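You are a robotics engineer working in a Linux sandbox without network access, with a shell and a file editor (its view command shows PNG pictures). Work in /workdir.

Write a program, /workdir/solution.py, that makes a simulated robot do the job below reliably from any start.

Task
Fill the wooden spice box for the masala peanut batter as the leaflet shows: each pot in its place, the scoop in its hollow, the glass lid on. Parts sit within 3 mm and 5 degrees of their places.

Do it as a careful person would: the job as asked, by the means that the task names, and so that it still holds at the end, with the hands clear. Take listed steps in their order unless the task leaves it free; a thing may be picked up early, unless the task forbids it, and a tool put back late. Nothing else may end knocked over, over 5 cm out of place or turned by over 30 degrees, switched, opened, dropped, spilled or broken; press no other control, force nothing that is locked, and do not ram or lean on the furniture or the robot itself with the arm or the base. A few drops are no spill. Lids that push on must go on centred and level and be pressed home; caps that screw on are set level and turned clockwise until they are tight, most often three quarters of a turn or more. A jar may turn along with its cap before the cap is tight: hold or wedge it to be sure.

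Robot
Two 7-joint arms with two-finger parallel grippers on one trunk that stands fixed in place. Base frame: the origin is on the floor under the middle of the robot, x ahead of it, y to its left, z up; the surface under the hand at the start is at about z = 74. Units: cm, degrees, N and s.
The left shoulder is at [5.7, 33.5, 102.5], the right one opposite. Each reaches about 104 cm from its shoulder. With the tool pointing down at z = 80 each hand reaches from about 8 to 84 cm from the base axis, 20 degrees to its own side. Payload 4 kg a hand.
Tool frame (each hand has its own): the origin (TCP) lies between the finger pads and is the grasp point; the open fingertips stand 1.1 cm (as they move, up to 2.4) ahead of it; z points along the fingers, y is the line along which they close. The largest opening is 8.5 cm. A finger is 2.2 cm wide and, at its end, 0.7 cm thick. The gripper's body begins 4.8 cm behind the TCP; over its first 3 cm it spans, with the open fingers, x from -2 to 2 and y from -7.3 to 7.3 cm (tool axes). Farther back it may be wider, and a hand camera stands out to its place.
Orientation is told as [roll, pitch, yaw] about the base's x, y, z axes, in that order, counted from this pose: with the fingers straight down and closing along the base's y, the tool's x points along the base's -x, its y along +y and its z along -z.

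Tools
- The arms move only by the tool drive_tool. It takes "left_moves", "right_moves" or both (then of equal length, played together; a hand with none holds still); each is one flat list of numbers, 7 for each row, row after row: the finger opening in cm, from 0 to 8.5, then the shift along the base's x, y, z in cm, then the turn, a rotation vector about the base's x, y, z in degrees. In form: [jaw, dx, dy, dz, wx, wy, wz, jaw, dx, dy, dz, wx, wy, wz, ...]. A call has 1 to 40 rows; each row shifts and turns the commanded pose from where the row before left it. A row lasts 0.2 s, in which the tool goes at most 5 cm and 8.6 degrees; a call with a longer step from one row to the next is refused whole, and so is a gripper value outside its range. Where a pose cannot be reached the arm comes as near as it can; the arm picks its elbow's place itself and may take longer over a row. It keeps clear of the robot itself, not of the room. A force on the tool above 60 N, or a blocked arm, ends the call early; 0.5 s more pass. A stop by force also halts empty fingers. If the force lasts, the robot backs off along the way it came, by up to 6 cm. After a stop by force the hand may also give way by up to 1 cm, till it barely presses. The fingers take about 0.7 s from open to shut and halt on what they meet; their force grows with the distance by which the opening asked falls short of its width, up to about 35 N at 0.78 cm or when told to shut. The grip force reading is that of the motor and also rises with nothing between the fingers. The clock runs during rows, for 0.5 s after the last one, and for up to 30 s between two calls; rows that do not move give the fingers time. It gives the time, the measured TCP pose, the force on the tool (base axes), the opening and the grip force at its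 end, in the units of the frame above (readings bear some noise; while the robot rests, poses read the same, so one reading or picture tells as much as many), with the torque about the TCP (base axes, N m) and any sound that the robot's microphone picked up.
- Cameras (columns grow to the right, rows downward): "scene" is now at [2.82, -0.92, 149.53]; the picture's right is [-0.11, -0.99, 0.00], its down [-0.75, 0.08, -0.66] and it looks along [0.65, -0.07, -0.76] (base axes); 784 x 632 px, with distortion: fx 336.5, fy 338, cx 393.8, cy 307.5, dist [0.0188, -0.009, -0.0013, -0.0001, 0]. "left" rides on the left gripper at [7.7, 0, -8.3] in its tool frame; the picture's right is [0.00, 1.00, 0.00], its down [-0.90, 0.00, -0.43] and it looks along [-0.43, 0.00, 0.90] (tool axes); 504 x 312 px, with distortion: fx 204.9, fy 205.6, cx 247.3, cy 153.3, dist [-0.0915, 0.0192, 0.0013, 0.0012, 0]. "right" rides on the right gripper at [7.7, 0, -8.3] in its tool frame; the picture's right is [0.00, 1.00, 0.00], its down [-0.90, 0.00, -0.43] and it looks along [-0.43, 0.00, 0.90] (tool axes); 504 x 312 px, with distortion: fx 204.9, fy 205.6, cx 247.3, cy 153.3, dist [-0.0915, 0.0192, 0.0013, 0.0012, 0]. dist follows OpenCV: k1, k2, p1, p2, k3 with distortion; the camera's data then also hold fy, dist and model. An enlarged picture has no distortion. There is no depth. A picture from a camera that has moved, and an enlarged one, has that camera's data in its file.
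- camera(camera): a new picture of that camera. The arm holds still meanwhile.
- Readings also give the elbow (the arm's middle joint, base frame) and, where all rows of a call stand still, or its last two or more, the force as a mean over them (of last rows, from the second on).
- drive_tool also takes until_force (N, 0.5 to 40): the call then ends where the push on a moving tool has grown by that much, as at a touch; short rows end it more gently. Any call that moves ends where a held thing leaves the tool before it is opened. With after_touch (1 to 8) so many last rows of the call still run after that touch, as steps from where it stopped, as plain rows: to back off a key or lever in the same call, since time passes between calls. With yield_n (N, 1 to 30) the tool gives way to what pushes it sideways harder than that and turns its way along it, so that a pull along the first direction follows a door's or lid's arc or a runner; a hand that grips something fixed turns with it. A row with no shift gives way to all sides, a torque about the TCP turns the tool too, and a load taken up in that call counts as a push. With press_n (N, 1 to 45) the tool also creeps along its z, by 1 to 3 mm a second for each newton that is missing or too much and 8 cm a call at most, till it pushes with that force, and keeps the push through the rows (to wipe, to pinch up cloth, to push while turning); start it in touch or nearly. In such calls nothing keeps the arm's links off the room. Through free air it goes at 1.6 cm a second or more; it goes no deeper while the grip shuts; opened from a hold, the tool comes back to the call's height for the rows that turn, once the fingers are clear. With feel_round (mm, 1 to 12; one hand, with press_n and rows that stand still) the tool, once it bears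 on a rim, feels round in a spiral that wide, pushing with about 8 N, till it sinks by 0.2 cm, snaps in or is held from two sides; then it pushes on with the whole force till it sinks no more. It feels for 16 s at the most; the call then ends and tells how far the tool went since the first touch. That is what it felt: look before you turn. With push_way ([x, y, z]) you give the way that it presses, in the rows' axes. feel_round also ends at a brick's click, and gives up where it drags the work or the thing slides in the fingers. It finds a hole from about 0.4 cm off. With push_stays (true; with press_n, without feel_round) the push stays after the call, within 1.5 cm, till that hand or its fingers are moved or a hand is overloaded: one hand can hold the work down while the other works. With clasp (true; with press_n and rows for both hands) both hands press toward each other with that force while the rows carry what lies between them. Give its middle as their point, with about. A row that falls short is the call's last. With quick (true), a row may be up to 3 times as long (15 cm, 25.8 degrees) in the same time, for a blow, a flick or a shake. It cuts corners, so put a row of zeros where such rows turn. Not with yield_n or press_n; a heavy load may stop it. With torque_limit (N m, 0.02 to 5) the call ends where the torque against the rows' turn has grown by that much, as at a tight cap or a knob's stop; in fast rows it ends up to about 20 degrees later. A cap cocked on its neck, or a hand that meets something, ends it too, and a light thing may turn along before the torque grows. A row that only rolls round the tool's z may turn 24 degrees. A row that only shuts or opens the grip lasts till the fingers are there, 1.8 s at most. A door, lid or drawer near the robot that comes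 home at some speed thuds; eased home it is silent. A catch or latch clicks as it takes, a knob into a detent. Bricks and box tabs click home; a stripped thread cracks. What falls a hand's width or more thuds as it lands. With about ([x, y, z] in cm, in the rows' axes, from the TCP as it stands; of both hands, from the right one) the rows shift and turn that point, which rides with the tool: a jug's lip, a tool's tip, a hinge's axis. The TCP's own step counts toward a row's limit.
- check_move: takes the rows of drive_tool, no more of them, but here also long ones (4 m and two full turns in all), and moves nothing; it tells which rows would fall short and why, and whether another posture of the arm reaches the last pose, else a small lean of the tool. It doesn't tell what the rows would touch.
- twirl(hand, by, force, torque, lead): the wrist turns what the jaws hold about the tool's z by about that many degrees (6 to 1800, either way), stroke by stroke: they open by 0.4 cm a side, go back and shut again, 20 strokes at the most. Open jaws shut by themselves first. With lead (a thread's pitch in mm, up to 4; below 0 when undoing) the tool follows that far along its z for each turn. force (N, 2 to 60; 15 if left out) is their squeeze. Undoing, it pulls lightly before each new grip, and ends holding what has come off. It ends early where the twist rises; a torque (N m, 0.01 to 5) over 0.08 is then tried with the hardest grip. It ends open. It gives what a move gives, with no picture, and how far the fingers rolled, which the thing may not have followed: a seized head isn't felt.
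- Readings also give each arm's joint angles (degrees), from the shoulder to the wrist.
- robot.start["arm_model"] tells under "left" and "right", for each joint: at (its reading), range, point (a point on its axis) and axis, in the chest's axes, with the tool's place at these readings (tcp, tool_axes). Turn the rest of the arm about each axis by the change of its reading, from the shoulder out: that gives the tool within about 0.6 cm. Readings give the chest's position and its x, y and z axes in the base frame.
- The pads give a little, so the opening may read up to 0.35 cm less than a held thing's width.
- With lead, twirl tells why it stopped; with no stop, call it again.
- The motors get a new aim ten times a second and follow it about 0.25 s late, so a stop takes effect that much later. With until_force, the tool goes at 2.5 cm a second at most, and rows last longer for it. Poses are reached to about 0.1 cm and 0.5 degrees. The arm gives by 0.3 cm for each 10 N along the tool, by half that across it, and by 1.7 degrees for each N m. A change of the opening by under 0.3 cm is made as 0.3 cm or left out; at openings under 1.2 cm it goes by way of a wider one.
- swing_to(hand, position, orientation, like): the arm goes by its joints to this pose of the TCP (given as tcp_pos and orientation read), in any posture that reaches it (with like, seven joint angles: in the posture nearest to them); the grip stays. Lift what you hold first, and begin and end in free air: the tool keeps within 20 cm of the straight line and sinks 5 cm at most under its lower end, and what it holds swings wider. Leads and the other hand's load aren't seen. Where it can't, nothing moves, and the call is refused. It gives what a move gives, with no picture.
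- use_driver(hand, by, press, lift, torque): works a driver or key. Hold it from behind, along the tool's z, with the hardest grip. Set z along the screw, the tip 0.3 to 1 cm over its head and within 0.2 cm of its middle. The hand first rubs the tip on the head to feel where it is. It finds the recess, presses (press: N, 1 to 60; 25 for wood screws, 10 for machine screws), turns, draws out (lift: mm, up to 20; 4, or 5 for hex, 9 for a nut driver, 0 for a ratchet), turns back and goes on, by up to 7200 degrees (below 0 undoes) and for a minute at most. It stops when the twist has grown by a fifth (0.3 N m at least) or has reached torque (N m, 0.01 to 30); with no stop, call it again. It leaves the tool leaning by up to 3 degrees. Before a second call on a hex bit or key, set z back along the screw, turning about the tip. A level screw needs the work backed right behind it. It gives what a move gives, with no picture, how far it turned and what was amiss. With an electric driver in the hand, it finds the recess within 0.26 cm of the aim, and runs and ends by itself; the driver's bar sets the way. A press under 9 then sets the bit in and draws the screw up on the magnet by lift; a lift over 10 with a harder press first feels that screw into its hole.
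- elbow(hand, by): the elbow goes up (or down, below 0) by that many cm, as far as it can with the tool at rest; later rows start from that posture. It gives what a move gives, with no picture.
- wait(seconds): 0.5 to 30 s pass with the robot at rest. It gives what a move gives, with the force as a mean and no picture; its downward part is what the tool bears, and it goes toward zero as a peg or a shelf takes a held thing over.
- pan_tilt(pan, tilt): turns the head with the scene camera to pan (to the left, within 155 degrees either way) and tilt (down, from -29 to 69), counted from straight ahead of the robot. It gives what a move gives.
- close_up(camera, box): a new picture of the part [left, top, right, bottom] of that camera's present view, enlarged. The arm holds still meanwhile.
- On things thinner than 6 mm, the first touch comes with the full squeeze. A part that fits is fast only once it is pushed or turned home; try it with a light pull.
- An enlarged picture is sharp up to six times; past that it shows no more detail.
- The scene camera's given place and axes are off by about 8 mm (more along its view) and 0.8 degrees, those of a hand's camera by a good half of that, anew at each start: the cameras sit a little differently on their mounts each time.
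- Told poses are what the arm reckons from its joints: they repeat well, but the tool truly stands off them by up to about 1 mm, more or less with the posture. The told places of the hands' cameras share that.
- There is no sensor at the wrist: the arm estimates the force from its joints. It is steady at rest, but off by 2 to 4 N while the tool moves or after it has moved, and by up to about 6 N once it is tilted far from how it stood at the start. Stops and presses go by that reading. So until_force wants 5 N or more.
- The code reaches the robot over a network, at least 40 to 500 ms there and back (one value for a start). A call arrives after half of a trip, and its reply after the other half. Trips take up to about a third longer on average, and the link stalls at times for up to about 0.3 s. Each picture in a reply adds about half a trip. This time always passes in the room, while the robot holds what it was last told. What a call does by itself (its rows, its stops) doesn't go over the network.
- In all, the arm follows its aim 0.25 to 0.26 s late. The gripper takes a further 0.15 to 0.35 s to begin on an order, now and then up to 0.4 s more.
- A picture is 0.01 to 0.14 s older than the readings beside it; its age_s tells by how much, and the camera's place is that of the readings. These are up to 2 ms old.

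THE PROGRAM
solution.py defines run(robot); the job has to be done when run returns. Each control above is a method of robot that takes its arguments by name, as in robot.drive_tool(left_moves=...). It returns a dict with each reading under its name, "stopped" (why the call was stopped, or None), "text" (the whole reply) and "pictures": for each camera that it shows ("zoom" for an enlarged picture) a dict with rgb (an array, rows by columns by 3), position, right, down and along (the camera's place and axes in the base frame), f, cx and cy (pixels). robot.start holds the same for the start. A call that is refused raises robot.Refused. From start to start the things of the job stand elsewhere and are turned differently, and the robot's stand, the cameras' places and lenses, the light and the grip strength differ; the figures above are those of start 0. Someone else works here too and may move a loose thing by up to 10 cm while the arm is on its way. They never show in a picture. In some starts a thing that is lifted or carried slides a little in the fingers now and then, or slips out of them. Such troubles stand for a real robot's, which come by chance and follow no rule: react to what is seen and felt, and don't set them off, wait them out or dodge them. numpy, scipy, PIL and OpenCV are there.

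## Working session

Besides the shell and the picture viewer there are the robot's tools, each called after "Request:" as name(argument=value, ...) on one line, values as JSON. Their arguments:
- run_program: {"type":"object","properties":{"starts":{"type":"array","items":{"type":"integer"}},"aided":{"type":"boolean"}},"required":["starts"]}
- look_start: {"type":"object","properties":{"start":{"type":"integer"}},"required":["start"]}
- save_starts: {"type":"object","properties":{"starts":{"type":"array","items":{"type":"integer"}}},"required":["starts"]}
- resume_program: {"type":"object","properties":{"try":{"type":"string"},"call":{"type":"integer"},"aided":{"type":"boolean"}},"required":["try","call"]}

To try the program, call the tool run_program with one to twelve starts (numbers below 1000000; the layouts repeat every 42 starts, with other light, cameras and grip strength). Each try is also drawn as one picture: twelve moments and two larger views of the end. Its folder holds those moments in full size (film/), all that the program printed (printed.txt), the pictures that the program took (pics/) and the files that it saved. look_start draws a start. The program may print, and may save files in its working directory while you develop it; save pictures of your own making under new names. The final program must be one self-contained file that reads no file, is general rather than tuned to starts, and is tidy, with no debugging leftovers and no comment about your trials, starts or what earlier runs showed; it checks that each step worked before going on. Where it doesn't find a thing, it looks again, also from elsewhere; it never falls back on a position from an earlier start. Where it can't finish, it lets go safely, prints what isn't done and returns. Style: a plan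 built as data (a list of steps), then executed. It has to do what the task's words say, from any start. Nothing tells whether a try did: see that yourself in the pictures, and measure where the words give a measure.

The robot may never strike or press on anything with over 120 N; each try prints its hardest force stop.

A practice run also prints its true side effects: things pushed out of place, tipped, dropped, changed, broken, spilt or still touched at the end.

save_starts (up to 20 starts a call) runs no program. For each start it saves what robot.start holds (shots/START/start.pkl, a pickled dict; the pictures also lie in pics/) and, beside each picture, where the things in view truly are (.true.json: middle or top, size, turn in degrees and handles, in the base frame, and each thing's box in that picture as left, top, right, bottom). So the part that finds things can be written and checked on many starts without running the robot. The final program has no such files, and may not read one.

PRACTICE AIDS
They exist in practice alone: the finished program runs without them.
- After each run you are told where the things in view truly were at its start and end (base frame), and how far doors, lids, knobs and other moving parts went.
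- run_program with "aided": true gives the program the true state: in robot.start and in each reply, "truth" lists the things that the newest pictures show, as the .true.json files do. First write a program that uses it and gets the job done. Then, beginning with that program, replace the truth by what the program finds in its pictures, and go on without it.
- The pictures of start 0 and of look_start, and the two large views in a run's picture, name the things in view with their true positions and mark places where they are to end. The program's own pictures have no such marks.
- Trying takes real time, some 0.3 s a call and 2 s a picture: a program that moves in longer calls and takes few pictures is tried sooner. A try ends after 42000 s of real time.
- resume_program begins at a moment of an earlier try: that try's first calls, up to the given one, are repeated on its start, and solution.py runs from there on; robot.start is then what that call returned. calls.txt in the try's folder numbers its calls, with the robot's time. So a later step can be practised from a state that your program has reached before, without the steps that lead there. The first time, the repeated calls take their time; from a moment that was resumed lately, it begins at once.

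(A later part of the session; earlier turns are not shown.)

Request:
run_program(starts=[49,56,63,57], aided=true)

```text
start 49: the program ran to its end; ended at 1638 s after 919 calls; force stops 0; side effects: none; picture: runs/019_start49/film.png
truly, at the start (base frame, cm): wooden spice box middle [73.2, -7.7, 75.6], turned -94.0 degrees; red chilli pot middle [57.7, 27.3, 77.3], turned -94.0 degrees; white salt pot middle [65.1, 13.2, 77.3], turned -44.0 degrees; green mint pot middle [59.2, -34.4, 77.3], turned -102.0 degrees; blue cumin pot middle [80.0, 23.2, 77.3], turned -99.0 degrees; yellow turmeric pot middle [61.3, -55.3, 76.5], turned 40.0 degrees; black pepper pot middle [70.6, 27.4, 77.3], turned 123.0 degrees; pink rock salt pot middle [58.4, -43.8, 77.3], turned -33.0 degrees; purple carom pot middle [82.1, 11.2, 77.3], turned -91.0 degrees; orange chaat pot middle [73.2, 19.7, 77.3], turned -93.0 degrees; wooden scoop middle [51.3, 13.5, 74.8], turned -103.0 degrees; glass lid middle [74.1, -36.0, 78.0], turned 0.0 degrees; lid tray middle [69.7, -36.0, 74.7], turned -90.0 degrees; spice tray middle [70.2, 19.7, 74.7], turned -91.0 degrees
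truly, at the end (base frame, cm): wooden spice box middle [73.2, -7.7, 75.6], turned -94.0 degrees; red chilli pot middle [82.3, -1.5, 77.1], turned -95.0 degrees; white salt pot middle [81.8, -8.3, 77.1], turned -4.0 degrees; green mint pot middle [81.4, -15.0, 77.1], turned -5.0 degrees; blue cumin pot middle [70.9, 9.9, 77.3], turned -83.0 degrees; yellow turmeric pot middle [75.0, -7.7, 77.1], turned -4.0 degrees; black pepper pot middle [74.6, -14.6, 77.1], turned 177.0 degrees; pink rock salt pot middle [68.7, -0.5, 77.1], turned -3.0 degrees; purple carom pot middle [68.3, -7.4, 77.1], turned -94.0 degrees; orange chaat pot middle [67.8, -14.1, 77.1], turned 176.0 degrees; wooden scoop middle [59.5, -1.9, 74.8], turned -99.0 degrees; glass lid middle [73.3, -7.7, 79.2], turned 86.0 degrees; lid tray middle [69.7, -36.0, 74.7], turned -90.0 degrees
 left arm did not get where it was sent (None)
   examine blue true [71.2, 9.4, 77.3] -78.0 tilt 180 | got ([71.3, 9.3, 77.3], 12, 179, True)
blue: the right arm did not get where it was sent (None)
   examine blue true [71.3, 9.4, 77.3] -77.0 tilt 180 | got ([71.4, 9.3, 77.3], -78, 179, True)
blue: the left arm did not get where it was sent (None)
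   examine blue true [71.3, 9.5, 77.3] -77.0 tilt 180 | got ([71.3, 9.4, 77.3], 13, 179, True)
yellow: CHAOS row 9
   examine yellow true [68.1, -31.0, 81.4] 19.0 tilt 0 | got ([68.1, -31.1, 81.5], 19, 1, False)
black: CHAOS row 8
   examine black true [73.9, 4.0, 79.0] 124.0 tilt 27 | got ([73.9, 3.9, 79.0], 29, 26, False)
   examine black true [73.9, 4.0, 79.0] 124.0 tilt 27 | got ([73.9, 3.9, 78.9], 31, 22, False)
pink: CHAOS row 14
   examine pink true [67.6, -5.5, 79.7] -7.0 tilt 0 | got ([67.7, -5.5, 79.7], 83, 1, False)
purple: CHAOS row 0
   examine purple true [80.1, 8.7, 77.3] -93.0 tilt 0 | got ([80.1, 8.6, 77.3], -3, 1, False)
orange: CHAOS row 7
   examine orange true [76.0, -0.4, 79.2] -87.0 tilt 118 | got ([76.1, -0.6, 79.2], 167, 119, True)
   hand over True
   examine orange true [58.6, -27.1, 77.3] 135.0 tilt 0 | got ([58.6, -27.1, 77.3], 45, 1, False)
scoop: CHAOS row 6
   examine scoop true [59.5, -1.9, 74.8] -99.0 tilt 0 | got ([59.5, -2.0, 74.9], -99, 3, False)
scoop: the fingers met something on the way down
   examine scoop true [59.5, -1.9, 74.8] -99.0 tilt 0 | got ([59.4, -2.0, 74.9], -99, 3, False)
scoop: the fingers met something on the way down
   examine scoop true [59.5, -1.9, 74.8] -99.0 tilt 0 | got ([59.5, -2.0, 74.9], -99, 2, False)
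scoop: the fingers met something on the way down
   examine scoop true [59.5, -1.9, 74.8] -99.0 tilt 0 | got ([59.5, -2.0, 74.9], -99, 2, False)
scoop: the fingers met something on the way down
   examine scoop true [59.5, -1.9, 74.8] -99.0 tilt 0 | got ([59.4, -2.0, 75.0], -99, 2, False)
lid: CHAOS row 13
   examine lid true [73.0, -8.2, 80.2] 88.0 tilt 2 | got False
lid: the lid is not where it seemed to be
   examine lid true [73.0, -8.2, 80.2] 88.0 tilt 2 | got ([73.0, -8.3, 80.0], -3, 2, False)
lid: it is not between the fingers
   examine lid true [73.0, -8.2, 80.2] 88.0 tilt 2 | got ([73.0, -8.3, 80.0], -3, 2, False)
lid: it is not between the fingers
   examine lid true [73.0, -8.2, 80.2] 88.0 tilt 2 | got ([73.0, -8.3, 80.0], -3, 2, False)
bad ['blue', 'scoop']
wall 78.0 elbow 54.69 leant 0 calls 919 clock 1638.1 cpu 224 feels -2 aligns -4

start 56: the program ran to its end; ended at 1617 s after 968 calls; force stops 0; side effects: none; picture: runs/019_start56/film.png
truly, at the start (base frame, cm): wooden spice box middle [73.6, -17.3, 75.6], turned -90.0 degrees; red chilli pot middle [78.9, 19.3, 77.3], turned 10.0 degrees; white salt pot middle [78.7, -0.2, 77.3], turned -119.0 degrees; green mint pot middle [57.7, -37.6, 77.3], turned -89.0 degrees; blue cumin pot middle [77.7, 9.8, 77.3], turned 9.0 degrees; yellow turmeric pot middle [57.7, -54.4, 77.3], turned -93.0 degrees; black pepper pot middle [72.9, 30.5, 76.5], turned 11.0 degrees; pink rock salt pot middle [57.7, -46.0, 77.3], turned -88.0 degrees; purple carom pot middle [58.2, 8.9, 77.3], turned 147.0 degrees; orange chaat pot middle [71.3, 9.7, 77.3], turned -90.0 degrees; wooden scoop middle [55.2, -18.4, 74.8], turned -94.0 degrees; glass lid middle [74.1, -46.0, 78.0], turned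 0.0 degrees; spice tray middle [68.3, 9.6, 74.7], turned -88.0 degrees; lid tray middle [69.7, -46.0, 74.7], turned -90.0 degrees
truly, at the end (base frame, cm): 
d: the red is nowhere to be seen
red: the red is nowhere to be seen
white: CHAOS row 6
   examine white true [78.7, -0.2, 77.3] -119.0 tilt 0 | got ([82.6, -10.4, 79.3], -8, 60, True)
   hand over True
   examine white true [78.7, -0.2, 77.3] -119.0 tilt 0 | got ([66.5, 1.5, 77.3], 44, 4, False)
green: CHAOS row 7
   examine green true [57.7, -37.6, 77.3] -89.0 tilt 0 | got ([71.3, -30.0, 77.2], 3, 64, True)
   hand over True
   examine green true [57.7, -37.6, 77.3] -89.0 tilt 0 | got ([66.6, 1.6, 77.3], -180, 3, False)
blue: CHAOS row 2
   examine blue true [77.7, 9.8, 77.3] 9.0 tilt 0 | got ([76.9, 2.9, 77.3], 7, 4, False)
yellow: CHAOS row 0
   examine yellow true [57.7, -54.4, 77.3] -93.0 tilt 0 | got ([58.2, -53.2, 77.1], 89, 175, True)
yellow: the left arm did not get where it was sent (stopped in row 31 (left hand): the arm was blocked; the commanded pose is now the measured one)
   examine yellow true [57.7, -54.4, 77.3] -93.0 tilt 0 | got ([57.5, 0.7, 77.3], 1, 3, False)
   examine black true [72.9, 30.5, 76.5] 11.0 tilt 0 | got ([72.8, 30.8, 76.5], 12, 6, False)
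black: CHAOS row 10
   examine black true [72.9, 30.5, 76.5] 11.0 tilt 0 | got ([77.7, -29.7, 77.3], 0, 158, True)
   hand over True
   examine black true [72.9, 30.5, 76.5] 11.0 tilt 0 | got ([57.5, 0.8, 77.5], 46, 6, False)
pink: CHAOS row 2
   examine pink true [57.7, -46.0, 77.3] -88.0 tilt 0 | got ([60.8, -36.5, 77.2], -1, 91, True)
   hand over True
   examine pink true [57.7, -46.0, 77.3] -88.0 tilt 0 | got ([66.5, 1.6, 77.4], 90, 2, False)
purple: CHAOS row 3
   examine purple true [58.2, 8.9, 77.3] 147.0 tilt 0 | got ([62.5, 0.0, 77.3], 67, 4, False)
orange: CHAOS row 11
   examine orange true [71.3, 9.7, 77.3] -90.0 tilt 0 | got ([63.9, -29.8, 77.2], 0, 160, True)
   hand over True
   examine orange true [71.3, 9.7, 77.3] -90.0 tilt 0 | got ([62.5, 0.3, 77.2], -113, 2, False)
scoop: CHAOS row 1
   examine scoop true [55.2, -18.4, 74.8] -94.0 tilt 0 | got ([59.3, -18.6, 74.8], -90, 3, False)
scoop: the fingers met something on the way down
   examine scoop true [55.2, -18.4, 74.8] -94.0 tilt 0 | got ([59.4, -18.6, 74.9], -90, 2, False)
scoop: the fingers met something on the way down
   examine scoop true [55.2, -18.4, 74.8] -94.0 tilt 0 | got ([59.4, -18.6, 74.8], -90, 2, False)
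lid: CHAOS row 2
   examine lid true [74.1, -46.0, 78.0] 0.0 tilt 0 | got ([74.5, -40.2, 80.4], 110, 10, False)
bad ['red']
wall 65.5 elbow 63.0 leant 1 calls 968 clock 1616.9 cpu 196 feels 2 aligns -2

start 63: the program ran to its end; ended at 1951 s after 994 calls; force stops 0; side effects: none; picture: runs/019_start63/film.png
truly, at the start (base frame, cm): wooden spice box middle [73.4, -16.4, 75.6], turned -87.0 degrees; red chilli pot middle [53.9, -14.4, 76.5], turned 90.0 degrees; white salt pot middle [77.9, 30.6, 76.5], turned -117.0 degrees; green mint pot middle [54.9, -26.6, 76.5], turned -179.0 degrees; blue cumin pot middle [79.6, 12.6, 77.3], turned -161.0 degrees; yellow turmeric pot middle [56.9, -53.5, 77.3], turned -97.0 degrees; black pepper pot middle [61.8, 33.8, 76.5], turned 5.0 degrees; pink rock salt pot middle [57.6, -45.1, 77.3], turned -92.0 degrees; purple carom pot middle [79.9, 2.7, 77.3], turned -46.0 degrees; orange chaat pot middle [72.7, 11.0, 77.3], turned -92.0 degrees; wooden scoop middle [57.9, 9.0, 75.6], turned -90.0 degrees; glass lid middle [73.9, -46.4, 78.0], turned -4.0 degrees; spice tray middle [69.7, 11.0, 74.7], turned -90.0 degrees
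truly, at the end (base frame, cm): wooden spice box middle [73.5, -16.4, 75.6], turned -87.0 degrees; red chilli pot middle [81.6, -9.1, 77.1], turned 93.0 degrees; white salt pot middle [82.1, -15.9, 77.1], turned 3.0 degrees; green mint pot middle [82.5, -22.6, 77.1], turned -87.0 degrees; blue cumin pot middle [74.8, -9.5, 77.1], turned 93.0 degrees; yellow turmeric pot middle [58.4, -20.7, 76.4], turned 168.0 degrees; black pepper pot middle [75.7, -23.1, 77.1], turned 3.0 degrees; pink rock salt pot middle [68.2, -9.9, 77.1], turned -177.0 degrees; purple carom pot middle [68.5, -16.6, 77.1], turned 3.0 degrees; orange chaat pot middle [68.8, -23.4, 77.1], turned -177.0 degrees; wooden scoop middle [63.8, -16.9, 77.4], turned -87.0 degrees; glass lid middle [73.5, -16.4, 79.2], turned -86.0 degrees; lid tray middle [69.5, -46.1, 74.7], turned -94.0 degrees
alse)
blue: CHAOS row 1
   examine blue true [78.2, 13.7, 77.2] -146.0 tilt 90 | got ([78.0, 13.5, 77.2], 33, 89, True)
   hand over True
   examine blue true [55.2, -16.5, 76.5] 66.0 tilt 0 | got ([55.0, -16.6, 76.5], 65, 3, False)
yellow: CHAOS row 3
   examine yellow true [66.9, -45.0, 81.4] -119.0 tilt 90 | got ([66.9, -45.0, 81.4], 61, 91, True)
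   hand over True
   examine yellow true [53.9, -14.5, 76.5] 1.0 tilt 0 | got ([54.0, -14.8, 76.5], -178, 173, True)
yellow: it is not upright yet
yellow: the left arm did not get where it was sent (stopped in row 5 (left hand): the held thing left the tool; the commanded pose is now the measured one)
   examine yellow true [54.0, -14.6, 76.5] -1.0 tilt 0 | got ([54.0, -15.0, 76.5], -2, 176, True)
   hand over True
   examine yellow true [55.2, -16.6, 76.5] 156.0 tilt 180 | got ([54.9, -16.9, 76.7], 155, 176, True)
yellow: it is not upright yet
yellow: the right arm did not get where it was sent (stopped in row 4 (right hand): the held thing left the tool; the commanded pose is now the measured one)
   examine yellow true [58.5, -20.9, 76.4] 169.0 tilt 90 | got ([58.4, -21.2, 76.3], 75, 85, True)
   examine black true [61.8, 33.8, 76.5] 5.0 tilt 0 | got ([61.8, 33.6, 76.4], 5, 2, False)
black: CHAOS row 7
   examine black true [72.8, -15.7, 79.7] 2.0 tilt 0 | got ([72.9, -15.7, 79.9], 2, 4, False)
pink: CHAOS row 11
   examine pink true [68.3, -16.6, 78.1] -87.0 tilt 53 | got ([68.0, -16.7, 78.1], 92, 57, True)
   hand over True
   examine pink true [66.0, 3.4, 77.3] -180.0 tilt 0 | got ([65.9, 3.2, 77.2], -1, 2, False)
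purple: CHAOS row 8
   examine purple true [68.5, -16.6, 77.1] 3.0 tilt 0 | got ([68.5, -17.1, 77.1], 2, 9, False)
purple: it has turned in the fingers
   examine purple true [54.2, -14.7, 76.5] 0.0 tilt 0 | got ([54.2, -14.8, 76.4], -1, 4, False)
orange: CHAOS row 13
   examine orange true [66.8, -24.4, 79.6] -3.0 tilt 90 | got ([66.8, -24.3, 79.6], -3, 91, True)
   hand over True
   examine orange true [54.7, -14.5, 76.5] 180.0 tilt 0 | got ([54.7, -14.5, 76.3], -1, 7, False)
scoop: CHAOS row 9
   examine scoop true [64.0, -17.3, 77.4] -88.0 tilt 0 | got ([63.8, -17.4, 77.7], -89, 15, False)
   examine scoop true [64.0, -17.3, 77.4] -88.0 tilt 0 | got ([63.8, -17.5, 77.6], -89, 13, False)
lid: CHAOS row 8
   examine lid true [75.9, -24.4, 81.2] -57.0 tilt 13 | got ([75.9, -24.4, 81.1], 32, 13, False)
bad ['yellow']
wall 67.0 elbow 48.01 leant 0 calls 994 clock 1951.0 cpu 232 feels 4 aligns 1

start 57: the program ran to its end; ended at 1337 s after 767 calls; force stops 0; side effects: none; picture: runs/019_start57/film.png
truly, at the start (base frame, cm): wooden spice box middle [71.7, -12.5, 75.6], turned -90.0 degrees; red chilli pot middle [73.6, 5.0, 77.3], turned -79.0 degrees; white salt pot middle [81.3, 45.7, 76.5], turned -114.0 degrees; green mint pot middle [69.4, -63.7, 76.5], turned 117.0 degrees; blue cumin pot middle [78.4, 23.4, 77.3], turned 77.0 degrees; yellow turmeric pot middle [57.8, -41.5, 77.3], turned -100.0 degrees; black pepper pot middle [65.6, 25.9, 77.3], turned 99.0 degrees; pink rock salt pot middle [52.3, -21.2, 76.5], turned -66.0 degrees; purple carom pot middle [54.4, -7.5, 76.5], turned 108.0 degrees; orange chaat pot middle [70.6, 15.4, 77.3], turned -94.0 degrees; wooden scoop middle [55.8, 13.9, 75.6], turned -92.0 degrees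; glass lid middle [74.1, -39.0, 78.0], turned 0.0 degrees; spice tray middle [67.6, 15.5, 74.7], turned -92.0 degrees; lid tray middle [69.7, -39.0, 74.7], turned -90.0 degrees
truly, at the end (base frame, cm): wooden spice box middle [71.7, -12.5, 75.6], turned -90.0 degrees; red chilli pot middle [80.4, -5.7, 77.1], turned -90.0 degrees; white salt pot middle [80.3, -12.5, 77.1], turned 90.0 degrees; green mint pot middle [80.2, -19.3, 77.1], turned 90.0 degrees; blue cumin pot middle [73.5, -5.8, 77.1], turned 180.0 degrees; yellow turmeric pot middle [73.5, -12.5, 77.1], turned 179.0 degrees; black pepper pot middle [73.5, -19.2, 77.1], turned 0.0 degrees; pink rock salt pot middle [66.7, -5.7, 77.1], turned -1.0 degrees; purple carom pot middle [66.7, -12.5, 77.1], turned 0.0 degrees; orange chaat pot middle [66.7, -19.2, 77.1], turned -90.0 degrees; wooden scoop middle [62.4, -12.5, 77.4], turned -85.0 degrees; glass lid middle [71.8, -12.6, 79.2], turned 90.0 degrees; lid tray middle [69.7, -39.0, 74.7], turned -90.0 degrees
red: CHAOS row 0
   examine red true [74.4, 5.1, 77.3] -70.0 tilt 0 | got ([74.4, 5.1, 77.3], 20, 1, False)
white: CHAOS row 14
   examine white true [79.1, 8.6, 77.2] -163.0 tilt 90 | got ([79.1, 8.6, 77.2], 16, 90, True)
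   hand over True
   examine white true [58.5, -32.5, 77.3] 45.0 tilt 0 | got ([58.6, -32.6, 77.3], 45, 5, False)
green: CHAOS row 16
   examine green true [80.9, -18.9, 79.4] 95.0 tilt 25 | got ([81.0, -18.9, 79.3], 0, 24, False)
   examine green true [80.9, -18.9, 79.4] 95.0 tilt 25 | got ([81.0, -18.9, 79.3], 1, 24, False)
blue: CHAOS row 10
   examine blue true [74.0, -5.7, 78.5] 90.0 tilt 26 | got ([74.0, -5.7, 78.4], 0, 25, False)
yellow: CHAOS row 10
   examine yellow true [71.0, -17.0, 79.7] -164.0 tilt 0 | got ([71.0, -17.1, 79.7], 16, 2, False)
black: CHAOS row 14
   examine black true [65.4, -14.7, 79.6] 100.0 tilt 90 | got ([65.5, -14.7, 79.6], 10, 91, True)
   hand over True
   examine black true [68.9, 6.9, 77.3] 0.0 tilt 0 | got ([68.9, 7.0, 77.3], 1, 0, False)
pink: CHAOS row 6
   examine pink true [61.1, -11.8, 79.7] -29.0 tilt 0 | got ([61.1, -11.8, 79.7], 61, 0, False)
purple: CHAOS row 6
   examine purple true [66.5, -12.5, 78.1] 90.0 tilt 39 | got ([66.5, -12.4, 78.1], 0, 37, False)
orange: CHAOS row 8
   examine orange true [68.8, -8.4, 82.2] -101.0 tilt 21 | got ([68.8, -8.4, 82.1], 79, 19, False)
scoop: CHAOS row 4
   examine scoop true [57.3, -0.2, 75.5] -110.0 tilt 86 | got ([57.3, -0.1, 75.6], -110, 80, True)
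scoop: the fingers met something on the way down
   examine scoop true [57.3, -0.2, 75.5] -110.0 tilt 86 | got ([57.3, -0.1, 75.6], -110, 81, True)
   hand over True
   examine scoop true [72.7, 12.0, 75.6] 135.0 tilt 0 | got ([72.7, 12.0, 75.7], 135, 3, False)
   examine scoop true [72.7, 12.0, 75.6] 135.0 tilt 0 | got ([72.7, 12.0, 75.7], 135, 3, False)
lid: CHAOS row 9
   examine lid true [71.0, -22.8, 80.6] 64.0 tilt 13 | got ([71.1, -22.8, 80.5], -26, 13, False)
bad []
wall 73.0 elbow 46.18 leant 0 calls 767 clock 1337.0 cpu 165 feels 3 aligns 0
```

```bash
cd /workdir; head -12 runs/019_start56/printed.txt | cut -c1-200; f=runs/019_start56/notes.txt; n=$(grep -n "PRINT red: CHAOS" $f | cut -d: -f1); sed -n "$((n-4)),$((n+6))p" $f | cut -c1-260; echo ...; n=$(grep -n "leant" $f | head -1| cut -d: -f1); sed -n "$((n-5)),$((n+3))p" $f | cut -c1-300; echo; f=runs/019_start49/notes.txt; for n in $(grep -n "PRINT blue: the" $f | cut -d: -f1); do sed -n "$((n-4)),$((n))p" $f | cut -c1-300; echo; done
```

```text
red: CHAOS row 8
   examine red true [93.2, -3.7, 78.2] -119.0 tilt 124 | got ([90.9, 0.7, 76.7], 70, 90, True)
   examine red true [93.2, -3.7, 78.2] -119.0 tilt 124 | got ([90.9, 0.7, 76.6], 71, 90, True)
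   examine red true [93.2, -3.7, 78.2] -119.0 tilt 124 | got ([90.8, 0.7, 76.7], 71, 90, True)
   examine red true [93.2, -3.7, 78.2] -119.0 tilt 124 | got False
red: the red is not where it seemed to be
red: the red is nowhere to be seen
red: the red is nowhere to be seen
red: the red is nowhere to be seen
white: CHAOS row 6
   examine white true [78.7, -0.2, 77.3] -119.0 tilt 0 | got ([82.6, -10.4, 79.3], -8, 60, True)
   hand over True
36 drive l 3 set_jaw<take 84.8 [77.87, 19.23, 79.97] [0.0, 45.0, -169.7] E [11.49, 124.38] w 4.79 35.4 F [1.2, -0.7, 0.3]  
37 drive l 7 move<take 86.8 [77.76, 19.2, 87.52] [0.1, 45.0, -169.6] E [18.41, 130.8] w 4.79 35.6 F [-0.4, -0.5, -2.0]  
38 drive l 11 _chaos_insert 89.6 [80.99, -9.3, 87.45] [-0.3, 44.8, -179.3] E [9.71, 119.49] w 7.99 0.0 F [1.0, 0.6, 0.2]  
39 drive l 3 set_jaw<_chaos_insert 91.4 [81.0, -9.18, 87.49] [0.3, 44.8, -178.9] E [9.9, 119.8] w 3.76 0.1 F [0.4, 0.8, -1.5]  
PRINT red: CHAOS row 8
40 drive l 3 set_jaw<let_go 92.9 [81.0, -9.18, 87.49] [0.3, 44.8, -178.9] E [9.9, 119.8] w 5.54 0.1 F [0.4, 0.8, -1.5]  
41 drive l 11 go_to_rest<clear_for<examine 95.7 [52.87, 6.94, 97.07] [0.2, 10.4, 150.4] E [31.21, 138.42] w 5.54 0.1 F [0.8, -0.7, -0.6]  
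42 swing l 0 go_to_rest<clear_for<examine 98.3 [35.94, 46.02, 104.05] [0.0, 4.8, -155.1] E [33.59, 144.6] w 5.54 0.1 F [1.2, -0.2, -0.5]  
43 drive r 18 move<examine<_ex 102.5 [77.08, -10.7, 97.24] [0.3, 25.1, -162.5] E [-27.18, 131.1] w 8.51 0.1 F [-1.1, -0.5, 1.4]  
44 PIC 21 right red examine<_ex
45 drive r 6 move<examine<_ex 104.6 [80.78, -4.52, 88.79] [0.1, 30.1, -159.1] E [-23.78, 125.7] w 8.51 0.0 F [-0.6, 0.2, 0.9]  
...
437 PIC 175 right yellow take<relay
      merit yellow 1.66 [57.92, -53.06, 74.72, 4.98, -0.41, 86.74]
438 drive r 3 set_jaw<take<relay 686.4 [57.97, -53.3, 80.13] [-3.5, 12.0, 176.3] E [-48.4, 132.99] w 4.85 38.5 F [-0.6, 0.4, 3.6]  
439 drive r 7 move<take<relay 688.4 [57.86, -53.29, 87.5] [-3.6, 12.0, 176.2] E [-46.5, 136.2] w 4.85 38.6 F [-0.2, -0.4, -0.7]  
442 drive r 21 move<hand_over<_hand_over 693.5 [59.96, -11.98, 92.99] [-89.9, 14.9, -179.8] E [-56.91, 112.01] w 4.85 38.8 F [-0.4, -1.6, -2.0]  
443 drive l 37 move<hand_over<_hand_over 701.5 [56.33, 9.87, 95.44] [-71.0, -12.0, 29.7] E [62.92, 115.69] w 6.27 0.0 F [0.8, 1.1, -1.2] stopped in row 31 (left hand): the arm was blocked; the commanded pose ['the left upper arm leant on something, up to 58 N', 'hardest press of base, trunk or arm s
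PRINT yellow: the left arm did not get where it was sent (stopped in row 31 (left hand): the arm was blocked; the commanded pose is now the measured one)
444 drive r 16 move<set_down<let_go 705.9 [57.18, 0.66, 87.62] [0.1, 14.9, 179.9] E [-11.51, 133.31] w 4.85 38.3 F [1.1, -0.2, 1.1]  ['hardest press of base, trunk or arm so far: 57 N', 'stops so far: 1']
445 drive r 19 feel<set_down<let_go 710.4 [57.24, 0.58, 80.14] [0.1, 14.9, 179.9] E [-9.52, 130.09] w 4.79 37.4 F [0.1, 0.5, 0.1] stopped in row 19 (right hand): the force on the tool changed by as mu ['hardest press of base, trunk or arm so far: 57 N', 'stops so far: 1']

291 drive l 7 move<take<relay 536.2 [71.06, 9.69, 87.67] [-1.4, 20.4, 101.8] E [35.21, 124.7] w 4.84 21.6 F [-0.5, -0.7, 0.1]  
292 check left hand would fall short: row 6 (row 6: joint 3, 7 at its end (1 is at the shoulder); short by 5.6 cm and 1.0 degrees; another posture of the arm reaches the last pose)
295 drive l 23 move<hand_over<_hand_over 543.6 [60.02, -11.89, 93.05] [90.0, 14.9, 159.9] E [32.41, 85.11] w 4.8 22.2 F [0.9, 0.0, 1.7]  
296 drive r 34 move<hand_over<_hand_over 550.3 [50.26, -37.31, 97.36] [53.7, -6.9, -84.6] E [-45.41, 142.38] w 6.31 0.0 F [2.5, 0.0, 2.5]  ['right hand out of reach, approached as far as the arm can: row 21 (row 21: joint 4 at its end (1 is at the shoulder); short by 0.8 cm and 6.0 degrees)']
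PRINT blue: the right arm did not get where it was sent (None)

326 drive l 3 set_jaw<take<relay 613.5 [71.37, 9.72, 80.08] [-0.6, 20.4, 102.0] E [35.21, 120.81] w 4.8 22.2 F [0.2, 0.6, 2.1]  
327 drive l 7 move<take<relay 615.5 [71.36, 9.64, 87.61] [-0.6, 20.3, 101.9] E [34.92, 124.1] w 4.8 22.2 F [-0.3, 1.3, -0.4]  
328 check left hand would fall short: row 6 (row 6: joint 3, 7 at its end (1 is at the shoulder); short by 5.6 cm and 1.0 degrees; another posture of the arm reaches the last pose)
331 drive l 23 move<hand_over<_hand_over 618.9 [67.14, 1.83, 92.96] [31.7, 18.4, 123.2] E [25.21, 111.69] w 4.8 21.6 F [-0.5, -0.3, -0.7]  ['left hand out of reach, approached as far as the arm can: row 11 (row 11: joint 4 at its end (1 is at the shoulder); short by 0.4 cm and 2.0 degrees)']
PRINT blue: the left arm did not get where it was sent (None)

361 drive l 7 move<take<relay 670.7 [71.22, 9.62, 87.67] [-0.9, 20.8, 101.6] E [35.41, 124.19] w 4.8 22.4 F [-0.4, -0.2, 0.1]  
362 check left hand would fall short: row 6 (row 6: joint 3, 7 at its end (1 is at the shoulder); short by 5.6 cm and 1.0 degrees; another posture of the arm reaches the last pose)
365 drive l 23 move<hand_over<_hand_over 678.1 [59.99, -12.03, 93.05] [90.2, 14.9, 160.3] E [32.51, 84.9] w 4.8 22.0 F [0.5, 0.3, 2.5]  
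366 drive r 34 move<hand_over<_hand_over 684.5 [50.2, -37.36, 97.4] [53.9, -7.0, -84.6] E [-45.59, 142.42] w 6.31 0.0 F [2.2, 0.7, 1.5]  ['right hand out of reach, approached as far as the arm can: row 21 (row 21: joint 4 at its end (1 is at the shoulder); short by 0.8 cm and 6.0 degrees)']
PRINT blue: the right arm did not get where it was sent (None)

396 drive l 3 set_jaw<take<relay 748.2 [71.29, 9.62, 80.14] [-1.3, 19.9, 101.8] E [35.0, 121.11] w 4.8 22.6 F [-0.9, 0.4, 2.5]  
397 drive l 7 move<take<relay 750.2 [71.29, 9.68, 87.59] [-1.3, 19.8, 101.8] E [34.7, 124.39] w 4.8 22.0 F [-0.9, -0.3, 1.1]  
398 check left hand would fall short: row 6 (row 6: joint 3, 7 at its end (1 is at the shoulder); short by 5.6 cm and 1.0 degrees; another posture of the arm reaches the last pose)
401 drive l 23 move<hand_over<_hand_over 753.8 [66.76, 1.47, 92.93] [33.2, 18.2, 123.9] E [25.09, 111.39] w 4.8 21.9 F [-0.4, -0.1, 0.6]  ['left hand out of reach, approached as far as the arm can: row 12 (row 12: joint 4 at its end (1 is at the shoulder); short by 1.4 cm and 6.0 degrees)']
PRINT blue: the left arm did not get where it was sent (None)
```

```bash
cd /workdir; f=runs/019_start63/notes.txt; for n in $(grep -n "PRINT yellow: the" $f | cut -d: -f1); do sed -n "$((n-9)),$((n))p" $f | cut -c1-300; echo; done; grep calibrate $f | grep fit; f=runs/019_start57/notes.txt; n=$(grep -n "PIC.*scoop is_home" $f | cut -d: -f1); sed -n "$((n-24)),$((n+5))p" $f | cut -c1-220
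```

```text
443 drive l 20 move<reach_for<relay 873.9 [52.5, -14.25, 86.2] [4.1, 25.9, -176.8] E [11.8, 130.79] w 7.2 0.1 F [-1.1, -0.4, 0.8]  
444 PIC 149 left yellow reach_for<relay
      merit yellow 1.83 [54.24, -14.79, 73.87, -9.19, 5.89, 179.48]
446 drive l 2 move<reach_for<relay 875.9 [52.53, -13.94, 86.06] [4.2, 25.9, -178.2] E [12.33, 131.01] w 7.2 0.1 F [-0.4, -0.5, 0.7]  
447 drive l 16 feel<descend<take 879.9 [53.32, -14.4, 79.19] [4.1, 25.9, -178.7] E [9.7, 127.31] w 7.2 0.0 F [-0.2, 0.8, 1.1]  
448 PIC 150 left yellow take<relay
      merit yellow 1.84 [54.2, -14.78, 73.98, -9.19, 5.9, 179.49]
449 drive l 3 set_jaw<take<relay 882.2 [53.31, -14.39, 79.2] [4.1, 26.0, -178.8] E [9.7, 127.31] w 4.9 23.3 F [-0.1, 0.8, 1.7]  
450 drive l 8 move<take<relay 883.9 [53.39, -14.35, 85.29] [4.2, 25.9, -178.7] E [11.92, 130.21] w 3.82 0.0 F [0.5, -0.1, 0.8] stopped in row 5 (left hand): the held thing left the tool; the comman 
PRINT yellow: the left arm did not get where it was sent (stopped in row 5 (left hand): the held thing left the tool; the commanded pose is now the measured one)

      merit yellow 1.77 [54.96, -16.93, 73.68, 0.96, 5.85, 156.13]
516 drive r 2 move<reach_for<relay 1027.4 [55.02, -15.91, 85.96] [4.5, 15.1, 157.4] E [-23.39, 136.49] w 7.2 0.2 F [-1.6, -1.9, -1.0]  
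517 drive r 16 feel<descend<take 1031.3 [54.82, -16.38, 78.97] [4.5, 15.1, 157.4] E [-20.99, 133.5] w 7.2 0.1 F [-0.7, -2.4, -0.7]  
518 PIC 174 right yellow take<relay
      merit yellow 1.42 [54.99, -16.91, 73.98, 0.92, 5.83, 155.43]
519 drive r 1 feel<descend<take 1032.7 [54.9, -16.4, 79.28] [4.5, 15.1, 156.6] E [-21.0, 133.59] w 7.2 0.1 F [-0.6, -2.7, -1.8]  
520 drive r 3 set_jaw<take<relay 1034.5 [54.9, -16.42, 79.28] [4.5, 15.1, 156.6] E [-21.1, 133.61] w 4.93 23.7 F [-0.6, -2.4, -1.4]  
521 drive r 8 move<take<relay 1036.8 [54.92, -16.39, 87.54] [4.5, 15.1, 156.6] E [-24.1, 137.21] w 4.93 24.3 F [-0.8, -0.6, -1.2]  
524 drive r 21 move<hand_over<_hand_over 1038.9 [54.83, -16.42, 92.63] [4.5, 15.1, 156.6] E [-25.4, 138.82] w 3.82 0.1 F [0.0, -0.5, -0.5] stopped in row 4 (right hand): the held thing left the tool; the comma 
PRINT yellow: the right arm did not get where it was sent (stopped in row 4 (right hand): the held thing left the tool; the commanded pose is now the measured one)

      fit box_outline calibrate<survey [73.29, -16.61, 73.96, -0.0, -0.0, 2.09] d[0.15, -0.16, -0.04, -0.0, -0.0, -0.91] 0.91 307
      fit box_outline calibrate<survey [75.15, -18.34, 73.97, -0.0, 0.0, 92.1] d[-0.09, -0.21, -0.03, 0.0, 0.0, -0.9] 0.67 225
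      fit box_outline calibrate<survey [76.88, -16.48, 73.96, -0.0, -0.0, -177.92] d[-0.29, 0.18, -0.04, 0.0, -0.0, -0.92] 0.64 218
      fit box_outline calibrate<survey [75.02, -14.74, 73.98, -0.0, -0.0, -87.85] d[0.09, 0.23, -0.02, 0.0, -0.0, -0.85] 0.66 221
      fit box_outline calibrate<survey [73.46, -16.4, 74.03, -0.0, -0.0, 3.33] d[0.2, 0.5, 0.03, -0.0, -0.0, 0.33] 0.91 312
      fit box_outline calibrate<survey [75.36, -18.09, 74.03, -0.0, 0.0, 93.38] d[0.61, -0.15, 0.03, -0.0, 0.0, 0.38] 0.68 228
      fit box_outline calibrate<survey [77.05, -16.19, 74.02, 0.0, -0.0, -176.71] d[-0.19, -0.56, 0.02, 0.0, 0.0, 0.29] 0.66 225
      fit box_outline calibrate<survey [75.15, -14.5, 74.03, 0.0, -0.0, -86.73] d[-0.61, 0.09, 0.03, 0.0, -0.0, 0.27] 0.66 223
706 drive r 2 move<reach_for 1228.8 [60.31, 19.77, 86.58] [0.0, 20.0, -134.5] E [-12.5, 124.4] w 3.81 0.1 F [0.0, 1.3, 0.3]  
707 drive r 19 feel<descend<take 1233.2 [60.23, 19.75, 78.03] [0.0, 19.9, -134.5] E [-11.09, 120.91] w 3.81 0.2 F [0.2, 0.8, 0.3]  
708 PIC 224 right scoop take
      merit scoop 1.62 [60.59, 20.09, 74.8, -0.0, 0.0, -134.7]
709 drive r 3 set_jaw<take 1235.2 [60.26, 19.73, 78.12] [0.0, 20.0, -134.5] E [-11.09, 120.91] w 1.12 27.1 F [-0.1, 0.6, 0.2]  
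710 drive r 7 move<take 1237.2 [60.27, 19.8, 85.61] [0.0, 20.0, -134.5] E [-12.4, 124.0] w 1.12 27.0 F [-0.3, 0.9, -1.1]  
711 drive r 14 move<insert<_chaos_insert 1240.6 [62.2, -12.85, 85.61] [0.2, 20.2, -90.0] E [-42.4, 126.0] w 1.12 26.9 F [-0.6, 0.7, -1.1]  
712 PIC 225 right scoop align<insert<_chaos_insert
713 PIC 226 zoom scoop measure_hold<align<insert
      fit scoop measure_hold<align<insert [62.32, -12.48, 82.42, 0.16, -0.15, -89.74] d[0.02, -0.0, 0.01, 0.01, -0.19, 0.33] 0.78 25
      fit outline track_box<align<insert [71.88, -12.45, 74.02, 0.02, 0.0, 0.4] d[0.08, -0.01, 0.02, 0.02, 0.0, 0.27] 0.59 61
      fit outline track_box<align<insert [71.88, -12.45, 74.02, 0.02, 0.01, 0.41] d[0.08, -0.01, 0.02, 0.02, 0.01, 0.28] 0.60 62
714 drive r 2 move<insert<_chaos_insert 1242.3 [62.19, -12.87, 85.42] [0.3, 20.2, -90.0] E [-42.4, 126.0] w 1.12 26.6 F [-0.4, 1.0, -0.7]  
715 drive r 10 feel<insert<_chaos_insert 1244.9 [62.16, -12.94, 81.08] [0.2, 20.2, -90.0] E [-42.4, 123.99] w 1.12 27.2 F [-0.7, 0.7, -0.1]  
716 PIC 227 right scoop align<insert<_chaos_insert
717 PIC 228 zoom scoop measure_hold<align<insert
      fit scoop measure_hold<align<insert [62.28, -12.49, 77.83, 0.47, 0.01, -89.84] d[-0.03, 0.03, -0.01, 0.1, 0.3, -0.1] 0.84 27
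      fit outline track_box<align<insert [71.85, -12.44, 74.01, 0.03, 0.02, -0.26] d[-0.03, 0.01, -0.01, 0.03, 0.02, -0.66] 0.67 37
      fit outline track_box<align<insert [71.84, -12.44, 74.01, 0.03, 0.02, -0.24] d[-0.03, 0.01, -0.01, 0.03, 0.02, -0.64] 0.69 38
718 drive r 2 move<insert<_chaos_insert 1246.5 [62.16, -12.81, 81.1] [0.0, 19.7, -90.3] E [-42.0, 124.01] w 1.12 27.1 F [0.1, 2.1, 0.3]  
719 drive r 8 feel<insert<_chaos_insert 1248.9 [62.19, -12.83, 79.88] [0.1, 19.7, -90.3] E [-42.0, 123.5] w 1.12 27.0 F [-1.2, 1.0, 0.2] stopped in row 8 (right hand): the force on the tool changed by as muc 
720 drive r 3 set_jaw<release 1250.9 [62.1, -12.84, 79.88] [-0.4, 19.8, -90.5] E [-42.0, 123.31] w 1.89 0.0 F [0.8, 0.5, -0.2]  
721 drive r 8 rise<release 1253.1 [62.15, -12.83, 88.45] [-0.4, 19.8, -90.5] E [-41.8, 127.41] w 1.89 0.0 F [-0.3, 0.5, 0.1]  
722 drive r 3 set_jaw 1254.9 [62.15, -12.84, 88.44] [-0.4, 19.8, -90.5] E [-41.8, 127.41] w 8.51 0.1 F [0.0, 0.5, 0.3]  
723 PIC 229 right scoop is_home
      fit outline track_box<is_home [71.86, -12.46, 74.0, 0.13, 0.06, 0.06] d[0.01, -0.02, -0.01, 0.13, 0.06, 0.32] 0.72 104
      fit outline track_box<is_home [71.85, -12.45, 74.0, 0.12, 0.06, 0.06] d[0.0, -0.02, -0.0, 0.12, 0.06, 0.32] 0.72 104
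      merit scoop 1.68 [62.17, -12.46, 76.6, 0.0, 0.0, -89.43]
725 drive r 25 move<reach_for 1261.2 [74.5, -38.62, 88.87] [-0.1, 19.9, 120.2] E [-28.9, 127.9] w 5.5 0.1 F [-0.3, 1.3, -0.7]  
726 PIC 230 right lid reach_for
```

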